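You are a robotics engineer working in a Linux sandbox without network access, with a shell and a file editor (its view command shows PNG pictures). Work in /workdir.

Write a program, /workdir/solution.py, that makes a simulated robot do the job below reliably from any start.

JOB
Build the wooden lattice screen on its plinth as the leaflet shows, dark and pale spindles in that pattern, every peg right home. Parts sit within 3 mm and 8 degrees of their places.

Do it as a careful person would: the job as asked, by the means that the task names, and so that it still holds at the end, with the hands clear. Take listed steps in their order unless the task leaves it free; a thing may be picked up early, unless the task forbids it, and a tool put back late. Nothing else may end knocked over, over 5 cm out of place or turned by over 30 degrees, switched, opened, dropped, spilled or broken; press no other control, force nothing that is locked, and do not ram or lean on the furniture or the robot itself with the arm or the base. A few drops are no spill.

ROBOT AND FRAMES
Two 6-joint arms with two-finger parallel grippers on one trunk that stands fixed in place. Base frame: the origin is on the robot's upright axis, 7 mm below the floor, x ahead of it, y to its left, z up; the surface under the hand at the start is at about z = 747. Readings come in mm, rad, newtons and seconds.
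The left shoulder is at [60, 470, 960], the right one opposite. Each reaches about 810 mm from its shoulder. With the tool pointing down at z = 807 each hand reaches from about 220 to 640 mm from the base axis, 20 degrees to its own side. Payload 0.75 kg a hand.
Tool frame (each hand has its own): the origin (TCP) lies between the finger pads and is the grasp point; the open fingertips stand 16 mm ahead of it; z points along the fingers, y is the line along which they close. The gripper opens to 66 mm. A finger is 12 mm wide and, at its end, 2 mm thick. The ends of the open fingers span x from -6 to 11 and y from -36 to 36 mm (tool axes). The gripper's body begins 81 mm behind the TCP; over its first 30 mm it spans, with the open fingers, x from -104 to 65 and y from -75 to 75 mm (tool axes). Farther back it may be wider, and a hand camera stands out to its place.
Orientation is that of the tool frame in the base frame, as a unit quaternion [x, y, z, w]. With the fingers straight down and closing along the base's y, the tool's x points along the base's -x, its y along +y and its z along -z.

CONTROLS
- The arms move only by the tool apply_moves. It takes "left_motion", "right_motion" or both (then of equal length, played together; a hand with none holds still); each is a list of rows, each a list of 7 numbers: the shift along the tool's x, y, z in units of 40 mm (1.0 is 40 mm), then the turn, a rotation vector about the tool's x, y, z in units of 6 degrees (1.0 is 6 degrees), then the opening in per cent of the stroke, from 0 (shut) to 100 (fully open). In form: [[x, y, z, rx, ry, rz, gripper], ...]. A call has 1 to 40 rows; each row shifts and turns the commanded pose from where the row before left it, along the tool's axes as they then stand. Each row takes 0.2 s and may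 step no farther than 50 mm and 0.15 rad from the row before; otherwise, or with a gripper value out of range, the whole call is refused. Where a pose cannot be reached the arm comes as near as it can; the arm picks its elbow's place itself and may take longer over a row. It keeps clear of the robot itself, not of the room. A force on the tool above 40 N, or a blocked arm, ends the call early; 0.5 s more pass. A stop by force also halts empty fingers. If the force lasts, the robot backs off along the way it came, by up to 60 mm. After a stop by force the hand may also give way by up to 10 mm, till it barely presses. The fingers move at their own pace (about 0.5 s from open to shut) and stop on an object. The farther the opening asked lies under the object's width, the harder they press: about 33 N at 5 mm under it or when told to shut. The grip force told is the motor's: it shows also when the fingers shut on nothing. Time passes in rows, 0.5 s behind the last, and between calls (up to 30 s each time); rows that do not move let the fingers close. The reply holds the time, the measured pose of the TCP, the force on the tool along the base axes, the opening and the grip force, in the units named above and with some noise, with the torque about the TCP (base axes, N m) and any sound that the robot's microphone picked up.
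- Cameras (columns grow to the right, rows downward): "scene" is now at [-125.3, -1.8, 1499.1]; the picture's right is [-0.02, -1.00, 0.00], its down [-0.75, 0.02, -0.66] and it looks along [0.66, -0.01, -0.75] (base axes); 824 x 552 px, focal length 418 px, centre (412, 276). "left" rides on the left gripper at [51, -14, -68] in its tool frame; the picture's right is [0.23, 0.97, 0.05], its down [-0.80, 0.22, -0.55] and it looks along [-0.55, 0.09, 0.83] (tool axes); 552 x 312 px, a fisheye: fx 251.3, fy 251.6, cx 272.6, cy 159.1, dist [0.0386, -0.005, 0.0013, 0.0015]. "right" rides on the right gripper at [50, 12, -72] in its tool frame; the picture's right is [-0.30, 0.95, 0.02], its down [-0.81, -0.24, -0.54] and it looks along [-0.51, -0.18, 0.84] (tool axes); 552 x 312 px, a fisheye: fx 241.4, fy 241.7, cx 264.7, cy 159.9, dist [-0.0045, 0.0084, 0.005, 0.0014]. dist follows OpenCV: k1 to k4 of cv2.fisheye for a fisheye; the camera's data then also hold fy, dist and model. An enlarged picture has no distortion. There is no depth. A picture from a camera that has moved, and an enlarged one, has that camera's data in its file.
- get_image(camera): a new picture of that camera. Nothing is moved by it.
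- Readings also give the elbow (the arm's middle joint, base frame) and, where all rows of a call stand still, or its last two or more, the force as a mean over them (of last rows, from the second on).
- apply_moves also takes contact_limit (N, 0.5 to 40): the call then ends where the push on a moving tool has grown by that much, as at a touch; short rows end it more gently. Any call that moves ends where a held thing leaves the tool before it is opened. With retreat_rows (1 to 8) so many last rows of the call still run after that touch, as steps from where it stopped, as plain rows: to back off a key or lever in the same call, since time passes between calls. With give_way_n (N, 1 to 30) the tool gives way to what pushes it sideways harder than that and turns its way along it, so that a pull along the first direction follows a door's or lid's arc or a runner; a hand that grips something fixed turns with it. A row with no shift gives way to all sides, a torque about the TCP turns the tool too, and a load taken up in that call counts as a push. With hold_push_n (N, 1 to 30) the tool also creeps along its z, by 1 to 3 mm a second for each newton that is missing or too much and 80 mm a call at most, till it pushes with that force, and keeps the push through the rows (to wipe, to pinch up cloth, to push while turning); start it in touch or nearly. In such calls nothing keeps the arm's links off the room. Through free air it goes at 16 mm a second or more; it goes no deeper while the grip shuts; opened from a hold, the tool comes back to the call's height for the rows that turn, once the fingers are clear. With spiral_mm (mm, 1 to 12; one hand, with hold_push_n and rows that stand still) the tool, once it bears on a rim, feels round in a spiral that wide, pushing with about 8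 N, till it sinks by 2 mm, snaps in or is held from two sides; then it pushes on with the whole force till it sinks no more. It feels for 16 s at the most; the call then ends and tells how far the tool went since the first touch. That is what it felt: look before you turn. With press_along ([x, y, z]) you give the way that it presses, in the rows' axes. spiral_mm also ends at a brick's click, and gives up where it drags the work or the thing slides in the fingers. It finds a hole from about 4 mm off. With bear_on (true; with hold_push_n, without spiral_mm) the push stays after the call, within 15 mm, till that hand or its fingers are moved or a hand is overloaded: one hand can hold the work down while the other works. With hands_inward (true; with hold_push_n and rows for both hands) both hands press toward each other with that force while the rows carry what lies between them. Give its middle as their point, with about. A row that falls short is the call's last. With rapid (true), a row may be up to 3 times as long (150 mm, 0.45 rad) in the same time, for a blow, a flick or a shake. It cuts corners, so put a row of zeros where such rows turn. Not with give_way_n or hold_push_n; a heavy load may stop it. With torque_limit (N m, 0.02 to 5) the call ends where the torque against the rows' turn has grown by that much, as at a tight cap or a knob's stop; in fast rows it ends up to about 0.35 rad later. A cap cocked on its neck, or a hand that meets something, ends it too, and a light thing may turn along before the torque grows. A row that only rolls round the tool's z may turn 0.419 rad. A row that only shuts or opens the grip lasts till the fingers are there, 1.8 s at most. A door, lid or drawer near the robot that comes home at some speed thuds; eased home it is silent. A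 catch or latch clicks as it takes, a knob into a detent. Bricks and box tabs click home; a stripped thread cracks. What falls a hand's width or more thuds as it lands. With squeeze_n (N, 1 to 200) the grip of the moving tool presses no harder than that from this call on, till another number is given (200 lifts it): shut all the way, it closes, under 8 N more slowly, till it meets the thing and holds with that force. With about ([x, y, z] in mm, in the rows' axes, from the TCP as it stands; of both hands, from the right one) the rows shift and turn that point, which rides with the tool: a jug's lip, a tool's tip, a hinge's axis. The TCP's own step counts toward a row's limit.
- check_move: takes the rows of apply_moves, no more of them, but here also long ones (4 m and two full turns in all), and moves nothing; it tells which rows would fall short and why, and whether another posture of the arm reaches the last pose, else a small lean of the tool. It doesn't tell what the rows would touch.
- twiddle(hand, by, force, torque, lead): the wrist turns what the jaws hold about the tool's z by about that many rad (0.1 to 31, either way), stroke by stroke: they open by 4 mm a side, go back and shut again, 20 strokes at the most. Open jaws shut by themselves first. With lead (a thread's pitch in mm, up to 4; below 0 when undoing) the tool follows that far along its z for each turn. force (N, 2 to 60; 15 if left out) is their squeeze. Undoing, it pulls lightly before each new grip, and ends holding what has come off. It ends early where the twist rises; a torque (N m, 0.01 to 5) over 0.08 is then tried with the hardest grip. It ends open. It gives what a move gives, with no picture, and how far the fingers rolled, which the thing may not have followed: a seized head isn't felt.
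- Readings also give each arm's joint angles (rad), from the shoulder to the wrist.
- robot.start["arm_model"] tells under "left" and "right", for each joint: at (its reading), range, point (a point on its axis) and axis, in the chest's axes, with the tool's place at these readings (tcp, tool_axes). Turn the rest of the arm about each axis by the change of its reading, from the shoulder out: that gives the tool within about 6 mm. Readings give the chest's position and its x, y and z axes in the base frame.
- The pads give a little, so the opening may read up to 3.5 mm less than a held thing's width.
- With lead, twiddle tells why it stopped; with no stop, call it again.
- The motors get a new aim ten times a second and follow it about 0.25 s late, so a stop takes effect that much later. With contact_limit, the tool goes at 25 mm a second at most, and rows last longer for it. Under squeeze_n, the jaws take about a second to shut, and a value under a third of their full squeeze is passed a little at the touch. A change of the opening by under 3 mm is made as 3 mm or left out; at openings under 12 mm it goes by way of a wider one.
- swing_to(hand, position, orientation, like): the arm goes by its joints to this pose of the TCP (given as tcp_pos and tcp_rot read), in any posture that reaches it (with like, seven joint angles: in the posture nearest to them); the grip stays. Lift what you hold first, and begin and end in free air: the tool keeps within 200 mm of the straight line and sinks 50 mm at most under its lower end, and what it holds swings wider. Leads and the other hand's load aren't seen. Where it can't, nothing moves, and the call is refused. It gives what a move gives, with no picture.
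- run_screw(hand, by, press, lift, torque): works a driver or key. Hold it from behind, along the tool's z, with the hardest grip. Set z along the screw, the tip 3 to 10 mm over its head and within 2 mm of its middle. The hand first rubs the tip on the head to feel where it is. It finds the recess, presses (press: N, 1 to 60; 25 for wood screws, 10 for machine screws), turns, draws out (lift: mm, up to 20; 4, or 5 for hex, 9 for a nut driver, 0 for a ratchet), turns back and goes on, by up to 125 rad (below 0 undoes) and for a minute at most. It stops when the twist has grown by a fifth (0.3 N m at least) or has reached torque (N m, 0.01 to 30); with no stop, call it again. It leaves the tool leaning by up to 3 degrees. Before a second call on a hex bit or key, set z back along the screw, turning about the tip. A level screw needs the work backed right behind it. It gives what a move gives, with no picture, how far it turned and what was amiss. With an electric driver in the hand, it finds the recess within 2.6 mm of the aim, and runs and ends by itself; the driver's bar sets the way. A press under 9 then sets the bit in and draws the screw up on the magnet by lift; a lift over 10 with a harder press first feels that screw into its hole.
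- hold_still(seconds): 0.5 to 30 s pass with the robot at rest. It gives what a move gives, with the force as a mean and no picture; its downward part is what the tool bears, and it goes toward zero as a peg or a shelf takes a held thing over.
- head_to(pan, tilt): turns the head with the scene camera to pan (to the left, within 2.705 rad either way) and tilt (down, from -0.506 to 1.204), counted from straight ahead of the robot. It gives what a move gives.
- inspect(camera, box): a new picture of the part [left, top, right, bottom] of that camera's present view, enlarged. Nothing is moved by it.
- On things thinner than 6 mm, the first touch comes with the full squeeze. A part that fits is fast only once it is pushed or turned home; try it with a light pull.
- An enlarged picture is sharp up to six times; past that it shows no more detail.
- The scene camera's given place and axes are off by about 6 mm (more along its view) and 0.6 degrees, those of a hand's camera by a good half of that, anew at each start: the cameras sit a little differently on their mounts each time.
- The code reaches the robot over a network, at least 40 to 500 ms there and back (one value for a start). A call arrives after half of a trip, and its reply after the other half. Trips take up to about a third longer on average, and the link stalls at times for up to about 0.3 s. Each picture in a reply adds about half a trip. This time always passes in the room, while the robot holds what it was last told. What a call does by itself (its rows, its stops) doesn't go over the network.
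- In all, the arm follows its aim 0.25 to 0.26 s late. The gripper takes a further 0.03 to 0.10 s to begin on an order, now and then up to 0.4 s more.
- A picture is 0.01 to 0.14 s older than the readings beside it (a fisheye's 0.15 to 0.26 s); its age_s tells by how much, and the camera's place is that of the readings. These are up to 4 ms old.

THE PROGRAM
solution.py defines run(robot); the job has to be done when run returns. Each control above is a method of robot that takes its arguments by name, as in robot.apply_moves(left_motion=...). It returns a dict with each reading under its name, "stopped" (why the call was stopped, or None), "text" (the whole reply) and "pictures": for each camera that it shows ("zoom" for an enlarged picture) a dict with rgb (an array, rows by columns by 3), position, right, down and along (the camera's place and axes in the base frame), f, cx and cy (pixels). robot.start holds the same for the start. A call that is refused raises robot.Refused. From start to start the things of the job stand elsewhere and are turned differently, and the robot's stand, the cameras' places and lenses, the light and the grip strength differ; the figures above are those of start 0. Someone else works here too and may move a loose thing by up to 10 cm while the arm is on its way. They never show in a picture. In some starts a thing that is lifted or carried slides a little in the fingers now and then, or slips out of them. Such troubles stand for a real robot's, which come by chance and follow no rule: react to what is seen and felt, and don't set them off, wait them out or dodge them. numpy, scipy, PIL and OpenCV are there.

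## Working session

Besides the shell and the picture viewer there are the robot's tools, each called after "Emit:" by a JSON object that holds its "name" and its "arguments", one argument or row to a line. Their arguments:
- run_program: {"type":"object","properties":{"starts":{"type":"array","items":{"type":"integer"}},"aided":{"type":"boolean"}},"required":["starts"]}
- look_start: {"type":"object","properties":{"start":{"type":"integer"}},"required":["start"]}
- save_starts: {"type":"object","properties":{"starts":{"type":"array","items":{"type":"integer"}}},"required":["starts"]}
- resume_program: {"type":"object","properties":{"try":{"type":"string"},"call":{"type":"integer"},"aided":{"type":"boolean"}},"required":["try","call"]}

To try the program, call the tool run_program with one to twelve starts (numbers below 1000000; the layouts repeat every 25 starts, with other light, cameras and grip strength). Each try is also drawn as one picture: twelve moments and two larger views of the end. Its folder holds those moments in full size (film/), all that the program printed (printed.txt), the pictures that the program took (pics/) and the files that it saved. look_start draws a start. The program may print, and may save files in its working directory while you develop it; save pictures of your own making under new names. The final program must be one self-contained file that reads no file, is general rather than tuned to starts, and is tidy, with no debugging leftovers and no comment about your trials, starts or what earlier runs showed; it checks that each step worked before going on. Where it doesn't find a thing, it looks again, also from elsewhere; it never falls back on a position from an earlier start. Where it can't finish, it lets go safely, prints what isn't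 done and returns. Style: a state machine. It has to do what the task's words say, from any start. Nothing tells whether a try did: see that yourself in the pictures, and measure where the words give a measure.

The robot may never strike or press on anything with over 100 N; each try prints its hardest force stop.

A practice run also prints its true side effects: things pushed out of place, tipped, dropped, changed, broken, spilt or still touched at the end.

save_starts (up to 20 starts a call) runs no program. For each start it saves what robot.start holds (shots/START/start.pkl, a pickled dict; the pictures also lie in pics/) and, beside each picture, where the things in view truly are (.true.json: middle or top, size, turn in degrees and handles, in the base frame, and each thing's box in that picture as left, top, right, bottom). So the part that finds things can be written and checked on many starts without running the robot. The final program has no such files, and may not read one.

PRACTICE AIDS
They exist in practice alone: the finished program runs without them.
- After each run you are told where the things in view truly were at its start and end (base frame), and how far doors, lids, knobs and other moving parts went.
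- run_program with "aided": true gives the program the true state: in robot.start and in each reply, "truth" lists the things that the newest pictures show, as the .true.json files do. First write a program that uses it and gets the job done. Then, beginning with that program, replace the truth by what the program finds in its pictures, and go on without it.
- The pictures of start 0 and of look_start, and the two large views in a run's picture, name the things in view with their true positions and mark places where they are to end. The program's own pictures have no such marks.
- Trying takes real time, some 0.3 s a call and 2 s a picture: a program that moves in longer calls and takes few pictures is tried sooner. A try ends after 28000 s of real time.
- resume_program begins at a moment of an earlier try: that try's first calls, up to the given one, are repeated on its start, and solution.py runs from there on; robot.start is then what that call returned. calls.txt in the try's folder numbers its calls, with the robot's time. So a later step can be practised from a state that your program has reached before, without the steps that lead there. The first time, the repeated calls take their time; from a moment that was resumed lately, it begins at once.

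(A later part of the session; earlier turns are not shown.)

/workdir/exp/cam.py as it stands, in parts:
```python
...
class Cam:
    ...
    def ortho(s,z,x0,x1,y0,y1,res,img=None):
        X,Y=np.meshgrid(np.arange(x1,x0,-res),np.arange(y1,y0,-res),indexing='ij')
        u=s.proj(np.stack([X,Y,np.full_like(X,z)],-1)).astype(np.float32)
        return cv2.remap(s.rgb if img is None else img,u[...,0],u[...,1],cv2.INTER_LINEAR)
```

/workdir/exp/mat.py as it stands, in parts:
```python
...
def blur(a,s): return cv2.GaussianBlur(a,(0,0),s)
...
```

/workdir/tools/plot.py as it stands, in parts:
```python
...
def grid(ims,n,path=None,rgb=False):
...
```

```bash
cd /workdir
cat > tools/a8.py <<'EOF'
for f in ('base','cam','mat'): exec(open(f'exp/{f}.py').read())
from plot import *
np.set_printoptions(precision=2,suppress=True,linewidth=220)
ims=[]
for s in range(25):
    d=pickle.load(open(f'shots/{s}/start.pkl','rb')); c=Cam(d['pictures']['scene'])
    im=c.ortho(750.,100.,1000.,-800.,800.,3.).astype(np.float32); L=np.log(blur(im,1)+4)
    ch=np.dstack([L[...,1]-L[...,0],L[...,1]-L[...,2]])
    z=ch[110:230,170:360].reshape(-1,2); v=im[110:230,170:360].reshape(-1,3); ok=(v[:,1]>45)&(v[:,1]<170); z=z[ok]; v=v[ok]
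    g=z[:,0]+.3*z[:,1]; sel=g>np.percentile(g,70); m=np.median(z[sel],0)
    print(s,m,np.median(v[sel],0),end=' | ')
    if s%2==0 and s<24:
        D=np.hypot((ch[...,0]-m[0])/.16,(ch[...,1]-m[1])/.25)
        o=im.copy(); o[(D<1)&(np.abs(L[...,1]-np.log(np.median(v[sel,1])))<.5)]=(0,80,255); ims.append(o.astype(np.uint8))
grid(ims,3,'tmp/a.png',rgb=True)
EOF
python3 tools/a8.py
```

```text
0 [-0.02  0.46] [78. 77. 47.] | 1 [0.09 0.48] [75. 84. 50.] | 2 [-0.02  0.5 ] [100.  98.  57.] | 3 [0.03 0.62] [71. 74. 38.] | 4 [0.05 0.55] [59. 63. 34.] | 5 [0.09 0.55] [67. 74. 41.] | 6 [0.08 0.6 ] [75. 83. 43.] | 7 [0.09 0.57] [72. 80. 43.] | 8 [0.06 0.55] [77. 83. 45.] | 9 [0.02 0.39] [80. 82. 54.] | 10 [0.02 0.45] [85. 87. 53.] | 11 [0.04 0.59] [67. 70. 37.] | 12 [0.18 0.53] [68. 83. 45.] | 13 [0.04 0.52] [74. 78. 45.] | 14 [-0.06  0.37] [96. 91. 62.] | 15 [0.05 0.47] [75. 80. 48.] | 16 [0.13 0.56] [66. 77. 41.] | 17 [0.05 0.59] [68. 73. 38.] | 18 [-0.03  0.46] [66. 65. 39.] | 19 [0.03 0.56] [77. 81. 44.] | 20 [0.04 0.5 ] [61. 64. 36.] | 21 [0.03 0.54] [81. 84. 47.] | 22 [0.1  0.74] [65. 73. 32.] | 23 [0.03 0.53] [94. 98. 56.] | 24 [-0.01  0.51] [83. 83. 48.] | 
```

View /workdir/tmp/a.png

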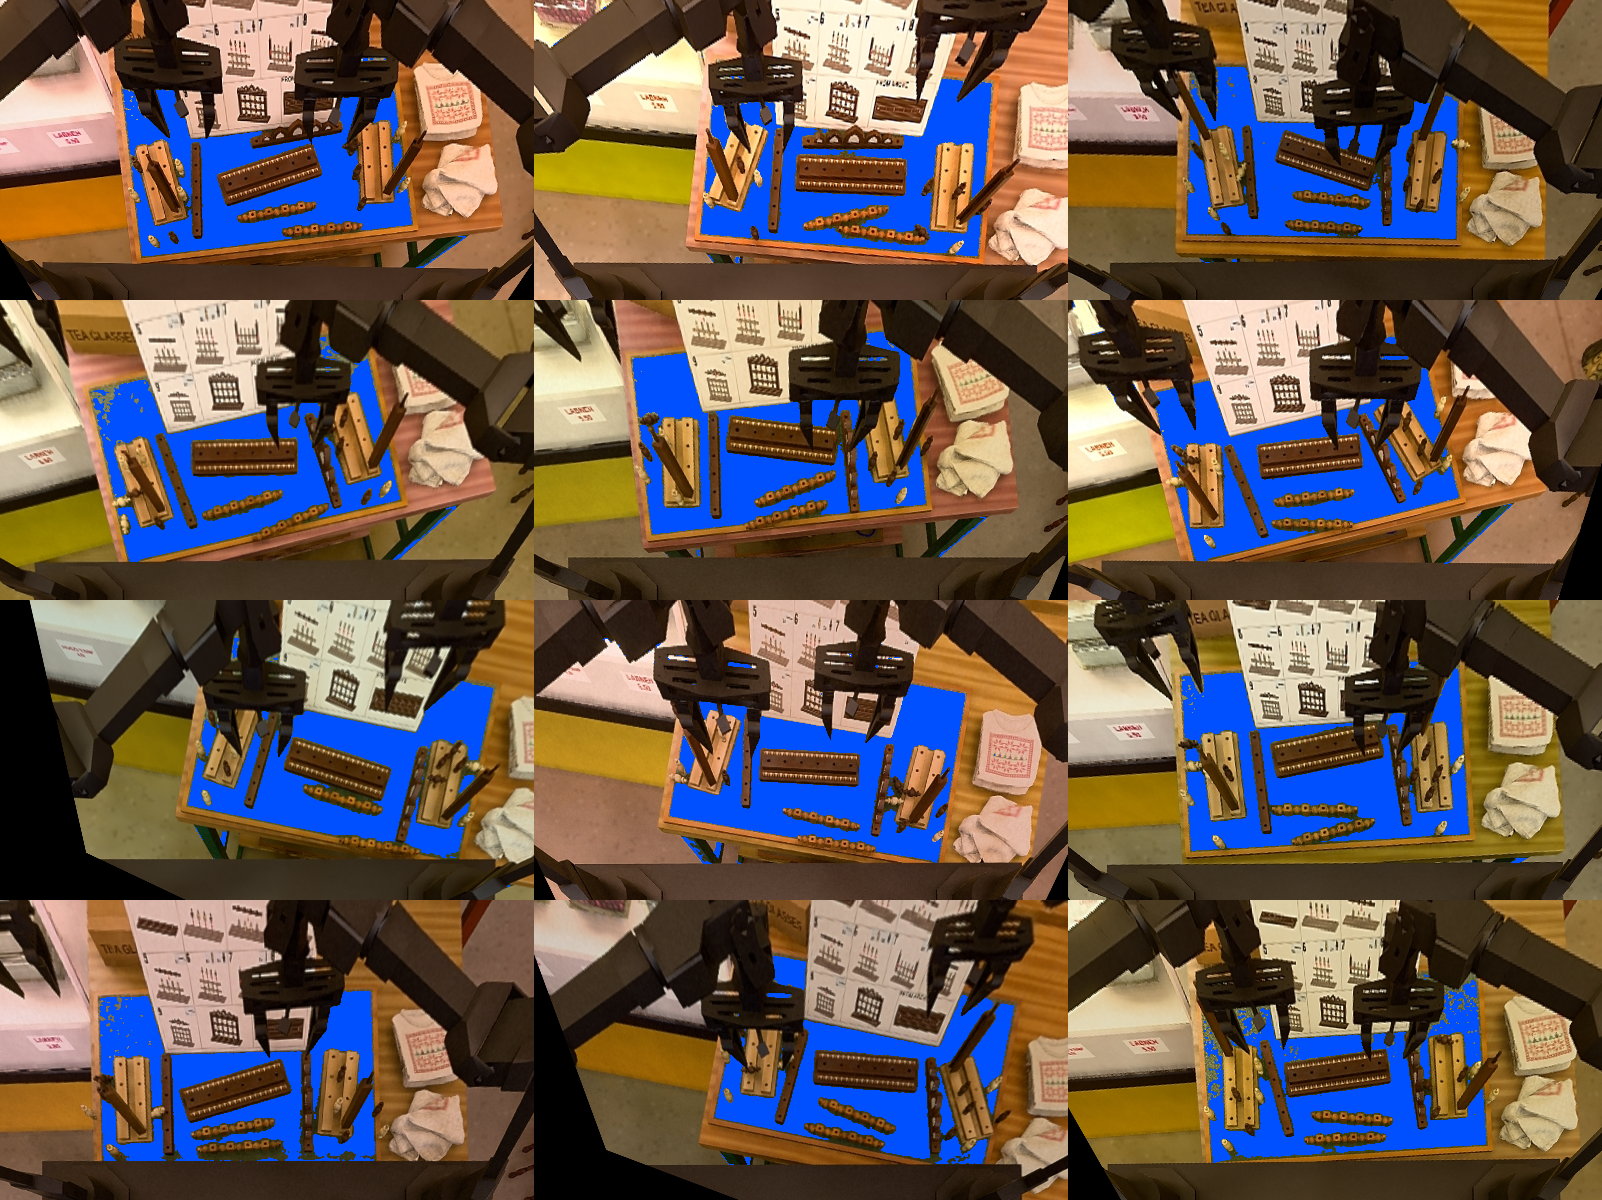

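```bash
cd /workdir; cat > src/00_geometry.py <<'EOF'
"""Builds the wooden lattice screen on its plinth, as its leaflet shows.

Lengths are in mm, angles in rad unless said otherwise; poses are 4 x 4 frames in the base frame.
"""
import itertools

import cv2
import numpy as np

cv2.setNumThreads(1)

UP = np.array([0.0, 0.0, 1.0])


class Setback(Exception):
    """A step did not work; it may be tried again."""


# ---------------------------------------------------------------- geometry

def unit(v):
    v = np.asarray(v, float)
    return v / (np.linalg.norm(v, axis=-1, keepdims=True) + 1e-12)


def norm(v):
    return np.linalg.norm(v, axis=-1)


def turn(vector):
    """The rotation matrix of a rotation vector."""
    return cv2.Rodrigues(np.array(vector, float))[0]


def turn_of(matrix):
    """The rotation vector of a rotation matrix."""
    skew = 0.5 * np.array([matrix[2, 1] - matrix[1, 2], matrix[0, 2] - matrix[2, 0], matrix[1, 0] - matrix[0, 1]])
    if np.trace(matrix) > 2.9999:
        return skew
    return cv2.Rodrigues(np.ascontiguousarray(matrix))[0].ravel()


def about_y(angle):
    c, s = np.cos(angle), np.sin(angle)
    return np.array([[c, 0, s], [0, 1, 0], [-s, 0, c]])


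def about_z(angle):
    c, s = np.cos(angle), np.sin(angle)
    return np.array([[c, -s, 0], [s, c, 0], [0, 0, 1]])


def wrap(angle):
    return (angle + np.pi) % (2 * np.pi) - np.pi


def heading(v):
    return np.arctan2(v[1], v[0])


def frame(rotation=None, position=(0, 0, 0)):
    pose = np.eye(4)
    if rotation is not None:
        pose[:3, :3] = rotation
    pose[:3, 3] = position
    return pose


def inverse(pose):
    return frame(pose[:3, :3].T, -pose[:3, :3].T @ pose[:3, 3])


def carry(pose, points):
    """Points given in a frame, in that frame's parent."""
    return np.asarray(points) @ pose[:3, :3].T + pose[:3, 3]


def local(pose, points):
    """Points given in a frame's parent, in that frame."""
    return (np.asarray(points) - pose[:3, 3]) @ pose[:3, :3]


def shifted(pose, shift):
    return frame(pose[:3, :3], pose[:3, 3] + shift)


def nudged(pose, step):
    """The pose shifted by step[:3] and turned about its own origin by step[3:6], in the parent's axes."""
    return frame(turn(step[3:6]) @ pose[:3, :3], pose[:3, 3] + step[:3])


def step_between(start, end):
    return np.r_[end[:3, 3] - start[:3, 3], turn_of(end[:3, :3] @ start[:3, :3].T)]


def quaternion(matrix):
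    vector = turn_of(matrix)
    half = norm(vector) / 2
    return [*map(float, unit(vector) * np.sin(half)), float(np.cos(half))]


def jacobian(function, x, eps=1e-3):
    value = function(x)
    return value, np.array([(function(x + eps * e) - value) / eps for e in np.eye(len(x))]).T


def blur(image, sigma):
    return cv2.GaussianBlur(image, (0, 0), sigma)
EOF
cat > src/10_camera.py <<'EOF'
# ---------------------------------------------------------------- cameras

def camera_pose(picture):
    u, _, v = np.linalg.svd(np.array([picture["right"], picture["down"], picture["along"]]).T)
    return frame(u @ v, picture["position"])


class View:
    """A pinhole picture, and the pose of the camera that took it."""

    def __init__(self, picture, owner):
        self.rgb = np.ascontiguousarray(picture["rgb"])
        self.f = float(picture["f"])
        self.centre = np.array([picture["cx"], picture["cy"]]) - 0.5
        self.size = np.array(self.rgb.shape[1::-1])
        self.owner = owner
        self.read_pose = camera_pose(picture)
        self.opening = getattr(owner, "opening", None)
        self.pose = owner.true_camera(self.read_pose)

    @property
    def eye(self):
        return self.pose[:3, 3]

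    def project(self, points):
        seen = local(self.pose, points)
        return self.centre + self.f * seen[..., :2] / np.maximum(seen[..., 2:], 1.0)

    def rays(self, pixels):
        flat = (np.asarray(pixels, float) - self.centre) / self.f
        return unit(np.concatenate([flat, np.ones_like(flat[..., :1])], -1)) @ self.pose[:3, :3].T

    def on_level(self, pixels, z):
        rays = self.rays(pixels)
        return self.eye + rays * (z - self.eye[2]) / rays[..., 2:]

    def inside(self, pixels, margin=2):
        return ((pixels > margin) & (pixels < self.size - 1 - margin)).all(-1)


class Head:
    """The scene camera."""

    def __init__(self, robot):
        self.robot = robot
        self.error = np.zeros(6)
        self.whole = None

    def true_camera(self, read_pose):
        return nudged(read_pose, self.error)

    def overview(self, pan=0.0, tilt=0.82):
        self.robot.head_to(pan=pan, tilt=tilt)
        self.robot.hold_still(seconds=0.5)
        self.whole = View(self.robot.get_image(camera="scene")["pictures"]["scene"], self)
        return self.whole

    def look(self, point, radius):
        """An enlarged view of what lies within radius of a point."""
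        middle = self.whole.project(point)
        half = max(radius * self.whole.f / local(self.whole.pose, point)[2], self.whole.size[1] / 12)
        middle = np.clip(middle, half, self.whole.size - half)
        box = [int(round(v)) for v in (*(middle - half), *(middle + half))]
        return View(self.robot.inspect(camera="scene", box=box)["pictures"]["zoom"], self)
EOF
cat > src/20_arm.py <<'EOF'
# ---------------------------------------------------------------- arms

UPPER_ARM = np.array([59.55, 0.0, 300.0])
FOREARM = 300.0
HAND = 200.0
STROKE = 66.0
JOINT_LOW = np.array([-3.0, -1.75, 0.42, -2.9, -1.72, -2.9])
JOINT_HIGH = np.array([3.0, 1.17, 2.85, 2.9, 2.08, 2.9])
JOINT_JERK = np.array([1.6, 2.5, 2.2, 2.5, 2.5, 4.0]) * 1e-3


class Arm:
    """One arm with its gripper and camera. Its angles and poses are true ones: readings plus offsets."""

    def __init__(self, robot, side):
        self.robot = robot
        self.side = side
        self.sign = -1.0 if side == "left" else 1.0
        self.shoulder = np.array([60.0, -470.0 * self.sign, 960.0])
        self.offsets = np.zeros(6)
        self.mount_error = np.zeros(6)
        self.lens = robot.start["pictures"][side]
        self.read(robot.start)
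        self.read_mount = inverse(self.tool_at(self.read_joints)) @ camera_pose(self.lens)
        self.aim = self.read_joints.copy()
        self.bias = np.zeros(6)
        self.grip = STROKE

    # kinematics

    def links(self, q):
        """The elbow, the wrist, the six joint axes and the tool's pose."""
        waist = about_z(self.sign * q[0])
        upper = waist @ about_y(q[1])
        fore = upper @ about_y(q[2])
        rolled = fore @ about_z(self.sign * q[3])
        tool = rolled @ about_y(q[4]) @ about_z(self.sign * q[5])
        elbow = self.shoulder + upper @ UPPER_ARM
        wrist = elbow + FOREARM * fore[:, 2]
        axes = np.array([self.sign * UP, waist[:, 1], waist[:, 1], self.sign * fore[:, 2], rolled[:, 1],
                         self.sign * tool[:, 2]])
        return elbow, wrist, axes, frame(tool, wrist + HAND * tool[:, 2])

    def tool_at(self, q):
        return self.links(q)[3]

    def motion_per_joint(self, q, point):
        """How a point that rides with the tool shifts and turns with each joint."""
        elbow, wrist, axes, _ = self.links(q)
        pivots = np.array([self.shoulder, self.shoulder, elbow, wrist, wrist, wrist])
        return np.vstack([np.cross(axes, point - pivots).T, axes.T])

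    def postures(self, pose):
        """The joint angles that give a tool pose, with the wrist either way round."""
        wrist = pose[:3, 3] - HAND * pose[:3, 2] - self.shoulder
        upper, kink = np.hypot(UPPER_ARM[0], UPPER_ARM[2]), np.arctan2(UPPER_ARM[0], UPPER_ARM[2])
        cosine = (wrist @ wrist - upper ** 2 - FOREARM ** 2) / (2 * upper * FOREARM)
        bend = np.arccos(min(max(cosine, -1.0), 1.0))
        lean = (np.arctan2(np.hypot(wrist[0], wrist[1]), wrist[2])
                - np.arctan2(FOREARM * np.sin(bend), upper + FOREARM * np.cos(bend)))
        rest = (about_z(heading(wrist)) @ about_y(lean + bend)).T @ pose[:3, :3]
        q = np.array([self.sign * heading(wrist), lean - kink, bend + kink, self.sign * heading(rest[:, 2]),
                      np.arctan2(np.hypot(rest[0, 2], rest[1, 2]), rest[2, 2]),
                      self.sign * np.arctan2(rest[2, 1], -rest[2, 0])])
        return q, np.array([*q[:3], wrap(q[3] + np.pi), -q[4], wrap(q[5] + np.pi)])

    def nearest_posture(self, pose, near):
        return min(self.postures(pose), key=lambda q: np.abs(q - near).sum())

    def reach(self, pose, near=(0, 0, 0, 0, 3, 0)):
        """The joint angles within their ranges that give a tool pose, or None."""
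        usable = [q for q in self.postures(pose) if (q > JOINT_LOW).all() and (q < JOINT_HIGH).all()]
        return min(usable, key=lambda q: np.abs(q - near).sum(), default=None)

    # readings

    def read(self, reply):
        x, y, z, w = unit(reply[self.side + "_tcp_rot"])
        pose = frame(turn(unit([x, y, z]) * 2 * np.arctan2(norm([x, y, z]), w)), reply[self.side + "_tcp_pos"])
        self.read_joints = self.nearest_posture(pose, np.delete(reply[self.side + "_joint angles"], 2))
        self.opening = float(reply[self.side + "_opening"])
        self.force = np.array(reply.get(self.side + "_mean force", reply[self.side + "_ft_force"]))
        self.stopped = reply["stopped"]
        self.report = reply["text"]

    @property
    def joints(self):
        return self.read_joints + self.offsets

    @property
    def pose(self):
        return self.tool_at(self.joints)

    @property
    def mount(self):
        return nudged(self.read_mount, self.mount_error)

    def joints_behind(self, read_camera):
        """The joint readings that belong to a camera pose as read."""
        return self.nearest_posture(read_camera @ inverse(self.read_mount), self.read_joints)

    def true_camera(self, read_camera):
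        return self.tool_at(self.joints_behind(read_camera) + self.offsets) @ self.mount

    def look(self, point=None, radius=None):
        """An enlarged view of what lies within radius of a point, or else the widest one."""
        size = np.array(self.lens["rgb"].shape[1::-1])
        middle, half = np.array([self.lens["cx"], 0.0]), 0.44 * size[1]
        if point is not None:
            seen = local(self.pose @ self.mount, point)
            angle = np.arctan2(norm(seen[:2]), seen[2])
            middle = np.array([self.lens["cx"], self.lens["cy"]]) + self.lens["f"] * angle * unit(seen[:2])
            half = np.clip(self.lens["f"] * np.arctan(radius / norm(seen)), size[0] / 12, half)
        middle = np.clip(middle, half, size - half)
        box = [int(round(v)) for v in (*(middle - half), *(middle + half))]
        view = View(self.robot.inspect(camera=self.side, box=box)["pictures"]["zoom"], self)
        view.read_joints = self.joints_behind(view.read_pose)
        return view

    # motion

    def lag(self, q, way):
        """How far the joints come to rest from their aim after moving this way: sag and friction."""
        elbow, wrist, axes, tool = self.links(q)
        out = np.cross(axes[1], UP)
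        load = out @ (8.2 * elbow + 8.1 * wrist + 3.1 * tool[:3, 3] - 19.4 * self.shoulder) / 1000
        sag = np.array([0, 2.1 * load + 0.7, 6 + 1.4 * load, 0, -1, 0])
        friction = np.array([1.5, 1.47 * load + 3.7, 5.4, 2.4, 3.5, 4.0])
        return (sag - way * friction) * 1e-3

    def swing(self, q):
        """Goes by the joints, through free air."""
        aim = q - self.offsets - self.lag(q, np.tanh((q - self.joints) / 0.004))
        pose = self.tool_at(aim)
        try:
            reply = self.robot.swing_to(hand=self.side, position=pose[:3, 3].tolist(),
                                        orientation=quaternion(pose[:3, :3]), like=np.insert(aim, 2, 0).tolist())
        except self.robot.Refused:
            return self.follow([q])
        self.aim, self.bias = aim, np.zeros(6)
        self.read(reply)

    def rows_to(self, aims):
        rows, before = [], self.aim
        for aim in aims:
            change = aim - before
            count = int(max(np.abs(change[:3]).sum() / 0.07, np.abs(change).sum() / 0.145)) + 1
            poses = [self.tool_at(before + change * k / count) for k in range(count + 1)]
            for start, end in zip(poses, poses[1:]):
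                step = inverse(start) @ end
                rows.append([*map(float, step[:3, 3] / 40), *map(float, np.degrees(turn_of(step[:3, :3])) / 6),
                             float(100 * self.grip / STROKE)])
            before = aim
        return rows

    def play(self, aims, **options):
        rows = self.rows_to(aims)
        self.aim = aims[-1]
        for first in range(0, len(rows), 40):
            self.read(self.robot.apply_moves(**{self.side + "_motion": rows[first:first + 40]}, **options))
            if self.stopped:
                self.aim, self.bias = self.read_joints - self.lag(self.joints, 0), np.zeros(6)
                break

    def follow(self, path, **options):
        """Passes through joint postures, aiming past each by what the joints will lag."""
        aims, before = [], self.joints
        for q in path:
            way = np.tanh((q - before) / 0.001)
            if not aims and len(path) > 1:
                aims.append(before - self.offsets - self.lag(before, 0.8 * way) - self.bias)
            aims.append(q - self.offsets - self.lag(q, way) - self.bias)
            before = q
        self.play(aims, **options)
        if not self.stopped:
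            self.bias += 0.6 * np.abs(way) * np.clip(self.joints - before, -0.008, 0.008)

    def line(self, start, goal, step, near):
        """Joint postures along the straight line between two poses, or None where it leaves the reach."""
        change = step_between(start, goal)
        count = int(max(norm(change[:3]) / step, norm(change[3:]) / (0.005 * step))) + 1
        path = []
        for k in range(1, count + 1):
            q = self.reach(nudged(start, change * k / count), near)
            if q is None or np.abs(q - near).max() > 0.03 * step + 0.1:
                return None
            path.append(q)
            near = q
        return path

    def glide(self, goal, step=12.0):
        """Moves the tool along a straight line, by so many mm a row."""
        path = self.line(self.pose, goal, step, self.joints)
        if path is None:
            raise Setback("a straight move leaves the arm's reach")
        self.follow(path)

    def settle(self, goal, point=(0, 0, 0), slack=(0.5, 0.5, 2.0, 0.015, 0.015, 0.015), tries=5):
        """Trims the pose of a point of the tool, with those joints whose jerk costs least. Returns the miss."""
        tip = frame(position=point)
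        for attempt in range(tries + 1):
            now = self.pose @ tip
            miss = step_between(now, goal @ tip) / slack
            if norm(miss) < 1.4 or attempt == tries:
                return miss * slack
            effect = self.motion_per_joint(self.joints, now[:3, 3]) / np.array(slack)[:, None]
            best, best_cost = None, np.inf
            for used in itertools.product((0.0, 1.0), repeat=6):
                part = effect * used
                change = np.linalg.solve(part.T @ part + 100 * np.eye(6), part.T @ miss)
                cost = norm(part @ change - miss) ** 2 + ((part * JOINT_JERK) ** 2).sum()
                if any(used) and cost < best_cost:
                    best, best_cost = change, cost
            self.follow([self.joints + best])

    def set_grip(self, opening, **options):
        self.grip = float(np.clip(opening, 0, STROKE))
        self.play([self.aim], **options)

    def leaning(self, position, lean, veer=0.0, roll=0.0):
        """A tool pose that points down and leans outward, in degrees: veer turns the lean, roll the tool."""
        lean, veer, roll = np.radians([lean, self.sign * veer, self.sign * roll])
        way = heading(np.asarray(position) - self.shoulder) + veer
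        return frame(about_z(way) @ about_y(np.pi - lean) @ about_z(roll), position)

    @property
    def rest(self):
        return self.reach(self.leaning(self.shoulder + [190, 0, 150], 0))
EOF
cat > src/30_mat.py <<'EOF'
# ---------------------------------------------------------------- the mat, and calibration on it

def log_colour(rgb):
    return np.log(np.asarray(rgb, np.float32) + 4)


def greenness(logs):
    return 1.3 * logs[..., 1] - logs[..., 0] - 0.3 * logs[..., 2]


def like_felt(logs, felt, slack=1.0):
    """Where log colours are those of the mat's felt."""
    change = logs - felt
    tint = np.hypot((change[..., 1] - change[..., 0]) / 0.16, (change[..., 1] - change[..., 2]) / 0.25)
    return (tint < slack) & (np.abs(change[..., 1]) < 0.6 * slack)


def felt_colour(logs):
    """The log colour of the felt, from pixels of which a good share shows it."""
    logs = logs[(logs[:, 1] > np.log(40)) & (logs[:, 1] < np.log(235))]
    if len(logs) < 200:
        return None
    green = logs[:, 1] - logs[:, 0] + 0.3 * np.minimum(logs[:, 1] - logs[:, 2], 0.5)
    return np.median(logs[green >= np.percentile(green, 75)], 0)


class Chart:
    """A level grid of cells: rows run along a frame's x, columns along its y."""

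    def __init__(self, pose, low, high, cell):
        self.pose, self.low, self.cell = pose, np.array(low, float), cell
        self.shape = tuple(int(v) for v in (np.array(high) - low) / cell)

    def points(self, cells, height=0.0):
        flat = self.low + np.asarray(cells) * self.cell
        return carry(self.pose, np.concatenate([flat, np.full_like(flat[..., :1], height)], -1))

    def cells(self, points):
        return (local(self.pose, points)[..., :2] - self.low) / self.cell

    def draw(self, view, image, height=0.0):
        """A view's image as it falls on the grid at a height, and where it does."""
        coarse = np.meshgrid(*(np.arange(-4, n + 4, 4) + 1.5 for n in self.shape), indexing="ij")
        pixels = np.clip(view.project(self.points(np.stack(coarse, -1), height)), -2000, 3000).astype(np.float32)
        pixels = cv2.resize(pixels, None, fx=4, fy=4)[4:4 + self.shape[0], 4:4 + self.shape[1]]
        return cv2.remap(image, pixels, None, cv2.INTER_LINEAR), view.inside(pixels)


def find_mat(view, z):
    """The pose of the green mat: x away from the robot, y to the left."""
    chart = Chart(frame(position=(0, 0, z)), (100, -900), (1100, 900), 3.0)
    logs = blur(log_colour(chart.draw(view, view.rgb)[0]), 1)
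    felt = felt_colour(logs[70:190, 210:390].reshape(-1, 3))
    if felt is None:
        return None
    mask = cv2.morphologyEx(like_felt(logs, felt).astype(np.uint8), cv2.MORPH_OPEN, np.ones((3, 3)))
    count, labels, stats, _ = cv2.connectedComponentsWithStats(cv2.dilate(mask, np.ones((13, 13))))
    if count < 2:
        return None
    cells = np.argwhere((labels == 1 + np.argmax(stats[1:, cv2.CC_STAT_AREA])) & (mask > 0))
    middle, size, angle = cv2.minAreaRect(cells.astype(np.float32))
    if not (650 < max(size) * chart.cell < 1000 and 380 < min(size) * chart.cell < 650):
        return None
    return frame(about_z(np.radians((angle + 45) % 90 - 45)), chart.points(middle))


class Mat:
    """A map of the speckle of the felt, against which any camera's pose can be measured."""

    HALF = np.array([270, 430])
    PATCH = 32

    def __init__(self, pose, views):
        self.pose = pose
        self.chart = Chart(pose, -self.HALF - 60, self.HALF + 60, 1.0)
        layers = [self.speckle(view, self.chart) for view in views]
        seen = sum(mask for _, mask in layers)
        self.map = sum(speckle for speckle, _ in layers) / np.maximum(seen, 1)
        self.known = (seen > 0).astype(np.float32)

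    @property
    def z(self):
        return self.pose[2, 3]

    @staticmethod
    def speckle(view, chart):
        rgb, seen = chart.draw(view, view.rgb)
        logs = log_colour(rgb)
        smooth = blur(logs, 1.5)
        felt = felt_colour(smooth[::3, ::3][seen[::3, ::3]])
        mask = seen & (like_felt(smooth, felt, 1.4) if felt is not None else False)
        mask = cv2.erode(mask.astype(np.uint8), np.ones((5, 5))).astype(np.float32)

        def mean(image, sigma):
            return blur(image * mask, sigma) / (blur(mask, sigma) + 1e-4)

        grey = logs.mean(2)
        band = (mean(grey, 0.7) - mean(grey, 2.5)) * mask
        return band / np.sqrt(mean(band * band, 4) + 2e-5), mask

    def match(self, view, search):
        """Pixels of a view, and the points of the map that they show."""
        corners = view.rays(np.array([[0, 0], [0, 1], [1, 0], [1, 1]]) * view.size)
        reach = np.minimum((view.eye[2] - self.z) / np.maximum(-corners[:, 2:], 1e-3), 480)
        cells = self.chart.cells(view.eye + corners * reach)
        low = np.maximum(cells.min(0), 55).astype(int)
        high = np.minimum(cells.max(0), np.array(self.chart.shape) - 55).astype(int)
        size, pairs = self.PATCH, []
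        if (high - low > size).all():
            speckle, mask = self.speckle(view, Chart(self.pose, self.chart.low + low, self.chart.low + high, 1.0))
            stride = int(np.clip(np.sqrt(mask.sum() / 70), 14, 32))
            for i, j in itertools.product(*(range(0, n - size, stride) for n in mask.shape)):
                felt = mask[i:i + size, j:j + size]
                if felt.mean() < 0.4:
                    continue
                a, b = low + (i, j) - search
                area = self.map[a:a + size + 2 * search, b:b + size + 2 * search]
                score = cv2.matchTemplate(area, speckle[i:i + size, j:j + size], cv2.TM_CCORR) / felt.sum()
                _, best, _, (v, u) = cv2.minMaxLoc(score)
                if best < 0.35 or min(u, v) == 0 or max(u, v) == 2 * search:
                    continue
                middle = np.argwhere(felt * self.known[a + u:a + u + size, b + v:b + v + size]).mean(0)
                fine = [peak_offset(score[u - 1:u + 2, v]), peak_offset(score[u, v - 1:v + 2])]
                pairs.append([low + (i, j) + middle, middle + (a + u, b + v) + fine])
        points = self.chart.points(np.reshape(pairs, (-1, 2, 2)))
        return view.project(points[:, 0]), points[:, 1]

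    def locate(self, view, searches, doubt):
        """Corrects a view's pose, which is in doubt by so many mm. Returns the matches that agree with it."""
        start, step = view.pose, np.zeros(6)
        spread = doubt * np.array([1, 1, 1, 0.003, 0.003, 0.003])
        for search in searches:
            pixels, points = self.match(view, search)
            if len(pixels) < 8:
                view.pose = start
                return None

            def misses(x):
                view.pose = nudged(start, x * spread)
                return (view.project(points) - pixels).ravel() * 250 / view.f

            for scale in np.geomspace(search, 0.4, 7):
                miss, slope = jacobian(misses, step)
                weight = np.repeat(1 / (scale ** 2 + norm(miss.reshape(-1, 2)) ** 2), 2)
                step = step - np.linalg.solve(slope.T * weight @ slope + np.eye(6), slope.T @ (weight * miss) + step)
            good = norm(misses(step).reshape(-1, 2)) < 0.8
        if good.sum() < max(8, 0.6 * len(good)):
            view.pose = start
            return None
        return pixels[good], points[good]


def peak_offset(three):
    """Where the parabola through three samples peaks, from the middle one."""
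    return 0.5 * (three[0] - three[2]) / np.minimum(three[0] - 2 * three[1] + three[2], -1e-9)


def calibrate(head, arms, mat, sightings):
    """Fits the errors of the head, the joints and the hand cameras to sightings of the mat. Returns its height."""
    arm_spread = [0.02, 0.012, 0.015, 0.06, 0.02, 0.06, 3.5, 3.5, 3.5, 0.005, 0.005, 0.002]
    spread = np.array([7, 7, 7, 0.012, 0.012, 0.012, 15] + 2 * arm_spread)
    eye = head.whole.read_pose[:3, 3]

    def misses(x, view, pixels, points, wobble=0.0):
        x = x * spread
        own = x[7 + 12 * arms.index(view.owner):][:12]
        rays = (points - eye) @ turn(x[3:6]).T
        points = eye + x[:3] + rays * (mat.z + x[6] - eye[2] - x[2]) / rays[:, 2:]
        view.pose = view.owner.tool_at(view.read_joints + own[:6] + wobble) @ nudged(view.owner.read_mount, own[6:])
        return (view.project(points) - pixels).ravel() * 500 / view.f

    x = np.zeros(len(spread))
    for iteration in range(5):
        normal, pull = np.eye(len(x)), x.copy()
        for sighting in sightings:
            miss, slope = jacobian(lambda x: misses(x, *sighting), x)
            loose = jacobian(lambda w: misses(x, *sighting, 0.0007 * w), np.zeros(6))[1]
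            both = np.c_[slope, miss]
            weighed = both - loose @ np.linalg.solve(loose.T @ loose + np.eye(6), loose.T @ both)
            trust = 1 / max(1.0, miss @ weighed[:, -1] / (30 + 0.5 * len(miss))) ** 2 if iteration > 1 else 1.0
            normal += trust * slope.T @ weighed[:, :-1]
            pull += trust * slope.T @ weighed[:, -1]
        x = x - np.linalg.solve(normal, pull)
    for sighting in sightings:
        misses(x, *sighting)
    x = x * spread
    head.error = x[:6]
    for arm, own in zip(arms, x[7:].reshape(2, 12)):
        arm.offsets, arm.mount_error = own[:6], own[6:]
    return mat.z + x[6]
EOF
cat > exp/dev.py <<'EOF'
# ---- dev only
import os, pickle, time, traceback, sys
np.set_printoptions(precision=2, suppress=True, linewidth=220)
class Recorder:
    def __init__(s, robot):
        s._r = robot; s.start = robot.start; s.Refused = robot.Refused; s.n = 0; s.clock = 0; s.truth = robot.start.get('truth')
        s._f = open('rec.pkl', 'wb'); s._put('start', {}, robot.start)
    def _put(s, name, kw, r):
        if isinstance(r, dict):
            s.clock = r.get('clock', s.clock); s.truth = r.get('truth', s.truth)
            r = dict(r); r['pictures'] = {k: {a: b for a, b in v.items() if a != 'rgb'} for k, v in r.get('pictures', {}).items()}
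        pickle.dump((s.n, name, kw, r), s._f); s._f.flush()
    def __getattr__(s, name):
        if name.startswith('_'): raise AttributeError(name)
        def call(**kw):
            s.n += 1
            try: r = getattr(s._r, name)(**kw)
            except s.Refused as e:
                s._put(name, kw, str(e)); log('REFUSED', name, str(e)[:200]); raise
            s._put(name, kw, r)
            if r.get('stopped'): log('STOPPED', r['stopped'])
            for l in r['text'].split('\n'):
                if name not in ('inspect', 'get_image') and not l.startswith(('left_', 'right_', 'clock', 'chest', 'head pan', 'left joints allow', 'right joints allow')): log('TEXT', l)
            return r
        return call
REC = None
LOG = None
def log(*a):
    global LOG
    if LOG is None: LOG = open('out.txt', 'w') if REC is not None and isinstance(REC, Recorder) else sys.stdout
    print('[%d %.0fs]' % (REC.n, REC.clock) if REC else '', *a, file=LOG, flush=True)
def dev_wrap(fn):
    def run(robot):
        global REC
        REC = Recorder(robot); t0 = time.time()
        try: fn(REC)
        except Exception: log(traceback.format_exc()); print('EXC', traceback.format_exc()[-300:])
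        log('real %.0f s, cpu %.0f s' % (time.time() - t0, time.process_time()))
    return run
EOF
cat > tools/build.py <<'EOF'
import sys,glob,re
# build.py final | build.py dev [exp.py]
mode=sys.argv[1]
parts=[open(f).read().strip('\n') for f in sorted(glob.glob('/workdir/src/*.py'))]
s='\n\n\n'.join(parts)+'\n'
if mode=='final':
    s=''.join(l for l in s.splitlines(True) if not l.lstrip().startswith('log(') and '# DEV' not in l)
else:
    s+='\n\n'+open('/workdir/exp/dev.py').read()
    for f in sys.argv[2:]: s+='\n\n'+open(f).read()
    s+='\nrun = dev_wrap(run)\n'
compile(s,'solution.py','exec')
open('/workdir/solution.py','w').write(s)
EOF
cat > exp/e_cal.py <<'EOF'
# (along, across, height, lean, veer, roll)
SURVEY = [(-150, 330, 245, -15, 0, 0), (-20, 300, 245, 10, 60, 110), (-170, 200, 245, 0, 0, -70), (-60, 100, 120, 10, 0, 50),
          (-170, 60, 90, 5, 0, -40), (-60, 30, 110, 25, 0, 140), (-160, 20, 150, 30, 30, 20), (-130, 90, 110, -15, -40, -40)]
def setup(robot):
    head=Head(robot); arms=[Arm(robot,'left'),Arm(robot,'right')]
    for a in arms:
        a.swing(a.reach(a.leaning([*a.pose[:2,3],1110],10)) if a.reach(a.leaning([*a.pose[:2,3],1110],10)) is not None else a.rest); a.swing(a.rest)
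    pose=find_mat(head.overview(),750.)
    mosaic=[head.look(carry(pose,[u,v,0]),130) for v in (300,0,-300) for u in (-130,110)]
    mat=Mat(pose,mosaic); S=[]
    for a in arms:
        for u,v,h,lean,veer,roll in SURVEY:
            p=carry(pose,[u,-a.sign*v,h])
            for k in range(12):
                q=a.reach(a.leaning(p,lean,veer,roll))
                if q is not None: break
                lean+=3; veer*=.9; p=p+10*unit((a.shoulder-p)*[1,1,0])
            if q is None: log('no reach'); continue
            a.swing(q); a.read(robot.hold_still(seconds=0.5)); view=a.look(); m=mat.locate(view,(45,6,3),30)
            log(a.side,k,q,None if m is None else len(m[0]))
            if m is not None: S.append((view,*m))
        a.swing(a.reach(a.leaning(carry(pose,[-150,-a.sign*200,300]),15))); a.swing(a.rest)
    z=calibrate(head,arms,mat,S)
    for v in mosaic+[head.whole]: v.pose=head.true_camera(v.read_pose)
    mat=Mat(find_mat(head.whole,z),mosaic)
    log('z',z,'head',head.error[:3],head.error[3:]*57.3)
    for a in arms: log(a.offsets*57.3,a.mount_error[:3],a.mount_error[3:]*57.3)
    D=[]
    for v,_,_ in S:
        p0=v.pose; m=mat.locate(v,(3,3),30); D.append(step_between(p0,v.pose)*[1,1,1,57.3,57.3,57.3])
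    log('resid',np.sqrt((np.array(D)**2).mean(0)),np.median(np.abs(D),0))
    return head,arms,mat
EOF
cat > exp/e1.py <<'EOF'
def run(robot):
    head,arms,mat=setup(robot)
    head.look(carry(mat.pose,[170,20,130]),210)
    head.whole2=robot.get_image(camera='scene')
    log('true z',[t['foot_top_z'] for t in robot.truth if 'plinth' in t['name']])
EOF
python3 tools/build.py dev exp/e_cal.py exp/e1.py
```

```text
(no output)
```

Emit:
{"name": "run_program", "arguments": {
  "starts": [0,12],
  "aided": true
}}

```text
start 0: the program ran to its end; ended at 83 s after 67 calls; force stops 0; side effects: none; picture: runs/008_start0/film.png
truly, at the start (base frame, mm): screen plinth middle [482.0, -7.0, 768.0], turned -71.0 degrees; grooved stile middle [370.0, 269.0, 857.0], turned -106.0 degrees; grooved stile middle [433.0, -358.0, 857.0], turned 70.0 degrees; dark spindle middle [384.0, -278.0, 784.0], turned 18.0 degrees; pale spindle middle [264.0, 327.0, 784.0], turned -90.0 degrees; pale spindle middle [399.0, 386.0, 784.0], turned -135.0 degrees; dark spindle middle [575.0, -252.0, 767.0], turned 9.0 degrees; turned bar middle [319.0, -167.0, 766.0], turned 95.0 degrees; pale spindle middle [440.0, -401.0, 784.0], turned -112.0 degrees; dark spindle middle [277.0, 270.0, 784.0], turned 31.0 degrees; dark spindle middle [478.0, -262.0, 784.0], turned -96.0 degrees; pale spindle middle [483.0, 256.0, 784.0], turned 171.0 degrees; turned bar middle [369.0, -30.0, 766.0], turned -79.0 degrees; dark spindle middle [552.0, -251.0, 784.0], turned -52.0 degrees; pale spindle middle [406.0, 247.0, 784.0], turned -174.0 degrees; pale spindle middle [601.0, -390.0, 784.0], turned 99.0 degrees
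truly, at the end (base frame, mm): screen plinth middle [482.0, -7.0, 768.0], turned -71.0 degrees; grooved stile middle [370.0, 269.0, 857.0], turned -106.0 degrees; grooved stile middle [433.0, -358.0, 857.0], turned 70.0 degrees; dark spindle middle [384.0, -278.0, 784.0], turned 18.0 degrees; pale spindle middle [264.0, 327.0, 784.0], turned -90.0 degrees; pale spindle middle [399.0, 386.0, 784.0], turned -135.0 degrees; dark spindle middle [575.0, -252.0, 767.0], turned 9.0 degrees; turned bar middle [319.0, -167.0, 766.0], turned 95.0 degrees; pale spindle middle [440.0, -401.0, 784.0], turned -112.0 degrees; dark spindle middle [277.0, 270.0, 784.0], turned 31.0 degrees; dark spindle middle [478.0, -262.0, 784.0], turned -96.0 degrees; pale spindle middle [483.0, 256.0, 784.0], turned 171.0 degrees; turned bar middle [369.0, -30.0, 766.0], turned -79.0 degrees; dark spindle middle [552.0, -251.0, 784.0], turned -52.0 degrees; pale spindle middle [406.0, 247.0, 784.0], turned -174.0 degrees; pale spindle middle [601.0, -390.0, 784.0], turned 99.0 degrees

start 12: the program ran to its end; ended at 53 s after 37 calls; force stops 0; side effects: none; picture: runs/008_start12/film.png
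truly, at the start (base frame, mm): screen plinth middle [473.0, -196.0, 768.0], turned -108.0 degrees; grooved stile middle [646.0, 109.0, 856.0], turned -109.0 degrees; grooved stile middle [331.0, -510.0, 856.0], turned 59.0 degrees; dark spindle middle [505.0, -522.0, 788.0], turned 36.0 degrees; pale spindle middle [374.0, 183.0, 784.0], turned 36.0 degrees; pale spindle middle [511.0, 202.0, 784.0], turned 178.0 degrees; dark spindle middle [470.0, -486.0, 791.0], turned -178.0 degrees; turned bar middle [246.0, -318.0, 766.0], turned 81.0 degrees; pale spindle middle [313.0, -560.0, 784.0], turned 98.0 degrees; dark spindle middle [451.0, 123.0, 791.0], turned -109.0 degrees; dark spindle middle [460.0, -536.0, 791.0], turned 155.0 degrees; pale spindle middle [592.0, 126.0, 782.0], turned 165.0 degrees; turned bar middle [381.0, -211.0, 766.0], turned -106.0 degrees; dark spindle middle [429.0, -477.0, 782.0], turned -11.0 degrees; pale spindle middle [504.0, 105.0, 791.0], turned 91.0 degrees; pale spindle middle [476.0, -597.0, 766.0], turned 167.0 degrees
truly, at the end (base frame, mm): screen plinth middle [473.0, -196.0, 768.0], turned -108.0 degrees; grooved stile middle [646.0, 109.0, 856.0], turned -109.0 degrees; grooved stile middle [331.0, -510.0, 856.0], turned 59.0 degrees; dark spindle middle [505.0, -522.0, 788.0], turned 36.0 degrees; pale spindle middle [374.0, 183.0, 784.0], turned 36.0 degrees; pale spindle middle [511.0, 202.0, 784.0], turned 178.0 degrees; dark spindle middle [470.0, -486.0, 791.0], turned -178.0 degrees; turned bar middle [246.0, -318.0, 766.0], turned 81.0 degrees; pale spindle middle [313.0, -560.0, 784.0], turned 98.0 degrees; dark spindle middle [451.0, 123.0, 791.0], turned -109.0 degrees; dark spindle middle [460.0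, -536.0, 791.0], turned 155.0 degrees; pale spindle middle [592.0, 126.0, 782.0], turned 165.0 degrees; turned bar middle [381.0, -211.0, 766.0], turned -106.0 degrees; dark spindle middle [429.0, -477.0, 782.0], turned -11.0 degrees; pale spindle middle [504.0, 105.0, 791.0], turned 91.0 degrees; pale spindle middle [476.0, -597.0, 766.0], turned 167.0 degrees
EXC .swing(a.rest)
    ~~~~~~~^^^^^^^^^^^^^^^^^^^^^^^^^^^^^^^^^^^^^^^^^^^^^^^^^^^^^^^^^^^
  File "solution.py", line 309, in swing
    aim = q - self.offsets - self.lag(q, np.tanh((q - self.joints) / 0.004))
          ~~^~~~~~~~~~~~~~
TypeError: unsupported operand type(s) for -: 'NoneType' and 'float'
```

```bash
cd /workdir; cat runs/008_start*/out.txt; ls runs/008_start0/pics | grep png | tr '\n' ' '
```

```text
[16 14s] left 0 [ 0.52  0.08  1.71 -0.    1.61 -0.  ] 45
[19 17s] left 0 [0.33 0.27 1.44 0.16 1.36 0.78] 54
[22 21s] left 0 [ 0.81  0.16  1.58 -0.    1.4  -1.22] 14
[25 25s] left 0 [0.76 0.65 1.24 0.   1.07 0.87] 59
[28 28s] left 0 [ 0.97  0.66  1.34 -0.    1.06 -0.7 ] 23
[31 33s] left 0 [0.83 0.71 1.23 0.   0.77 2.44] 29
[34 38s] left 0 [ 0.88  0.52  1.45  0.43  0.78 -0.53] 55
[37 41s] left 0 [ 0.82  0.84  0.94  0.15  1.57 -0.08] None
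[42 48s] right 0 [ 0.33  0.27  1.46  0.    1.68 -0.  ] 31
[45 51s] right 0 [0.28 0.51 1.07 0.16 1.49 0.81] 41
[48 55s] right 0 [ 0.66  0.19  1.55 -0.    1.41 -1.22] 8
[51 59s] right 0 [0.71 0.68 1.19 0.   1.1  0.87] 66
[54 62s] right 0 [ 0.9   0.58  1.47 -0.    1.   -0.7 ] 18
[57 67s] right 0 [0.81 0.69 1.27 0.   0.75 2.44] 40
[60 72s] right 0 [ 0.83  0.44  1.6   0.46  0.73 -0.57] 30
[63 75s] right 0 [ 0.74  0.8   1.02  0.15  1.54 -0.08] 24
[65 79s] z 756.685522753543 head [-1.18 -6.45 11.48] [-0.24 -0.52  1.32]
[65 79s] [ 0.65  0.36 -0.89 -2.91  1.9   3.23] [ 2.77 -2.22 -1.83] [-0.36  0.33 -0.  ]
[65 79s] [ 1.58  0.67 -1.03 -3.04 -0.92  0.75] [ 3.08 -2.51 -2.96] [ 0.42 -0.41  0.  ]
[65 79s] resid [1.08 0.81 1.09 0.15 0.32 0.11] [0.68 0.47 0.43 0.08 0.2  0.06]
[67 79s] true z [[757.0, 780.0]]
[67 79s] real 98 s, cpu 9 s
[16 20s] left 2 [ 0.66  0.79  0.56 -0.    1.94  0.  ] 49
[19 24s] left 5 [0.53 0.79 0.63 0.28 1.39 1.21] 41
[22 29s] left 2 [ 0.88  0.8   0.54  0.    1.69 -1.22] 17
[25 34s] left 6 [ 0.89  1.01  0.64 -0.    1.    0.87] 74
[28 38s] left 4 [ 1.04  1.04  0.63 -0.    1.18 -0.7 ] 29
[31 43s] left 6 [0.96 1.07 0.65 0.   0.67 2.44] 67
[34 48s] left 3 [ 0.98  0.95  0.72  0.37  0.88 -0.27] 63
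[37 52s] left 8 [ 0.98  0.99  0.64 -0.05  1.36 -0.38] 41
[37 52s] Traceback (most recent call last):
  File "solution.py", line 634, in run
    try: fn(REC)
         ~~^^^^^
  File "solution.py", line 675, in run
    head,arms,mat=setup(robot)
                  ~~~~~^^^^^^^
  File "solution.py", line 661, in setup
    a.swing(a.reach(a.leaning(carry(pose,[-150,-a.sign*200,300]),15))); a.swing(a.rest)
    ~~~~~~~^^^^^^^^^^^^^^^^^^^^^^^^^^^^^^^^^^^^^^^^^^^^^^^^^^^^^^^^^^^
  File "solution.py", line 309, in swing
    aim = q - self.offsets - self.lag(q, np.tanh((q - self.joints) / 0.004))
          ~~^~~~~~~~~~~~~~
TypeError: unsupported operand type(s) for -: 'NoneType' and 'float'

[37 52s] real 56 s, cpu 3 s
000_left.png 000_right.png 000_scene.png 008_scene.png 009_zoom.png 010_zoom.png 011_zoom.png 012_zoom.png 013_zoom.png 014_zoom.png 017_zoom.png 021_zoom.png 025_zoom.png 029_zoom.png 032_zoom.png 036_zoom.png 040_zoom.png 043_zoom.png 049_zoom.png 053_zoom.png 057_zoom.png 060_zoom.png 064_zoom.png 068_zoom.png 071_zoom.png 075_zoom.png 078_zoom.png 080_scene.png 
```

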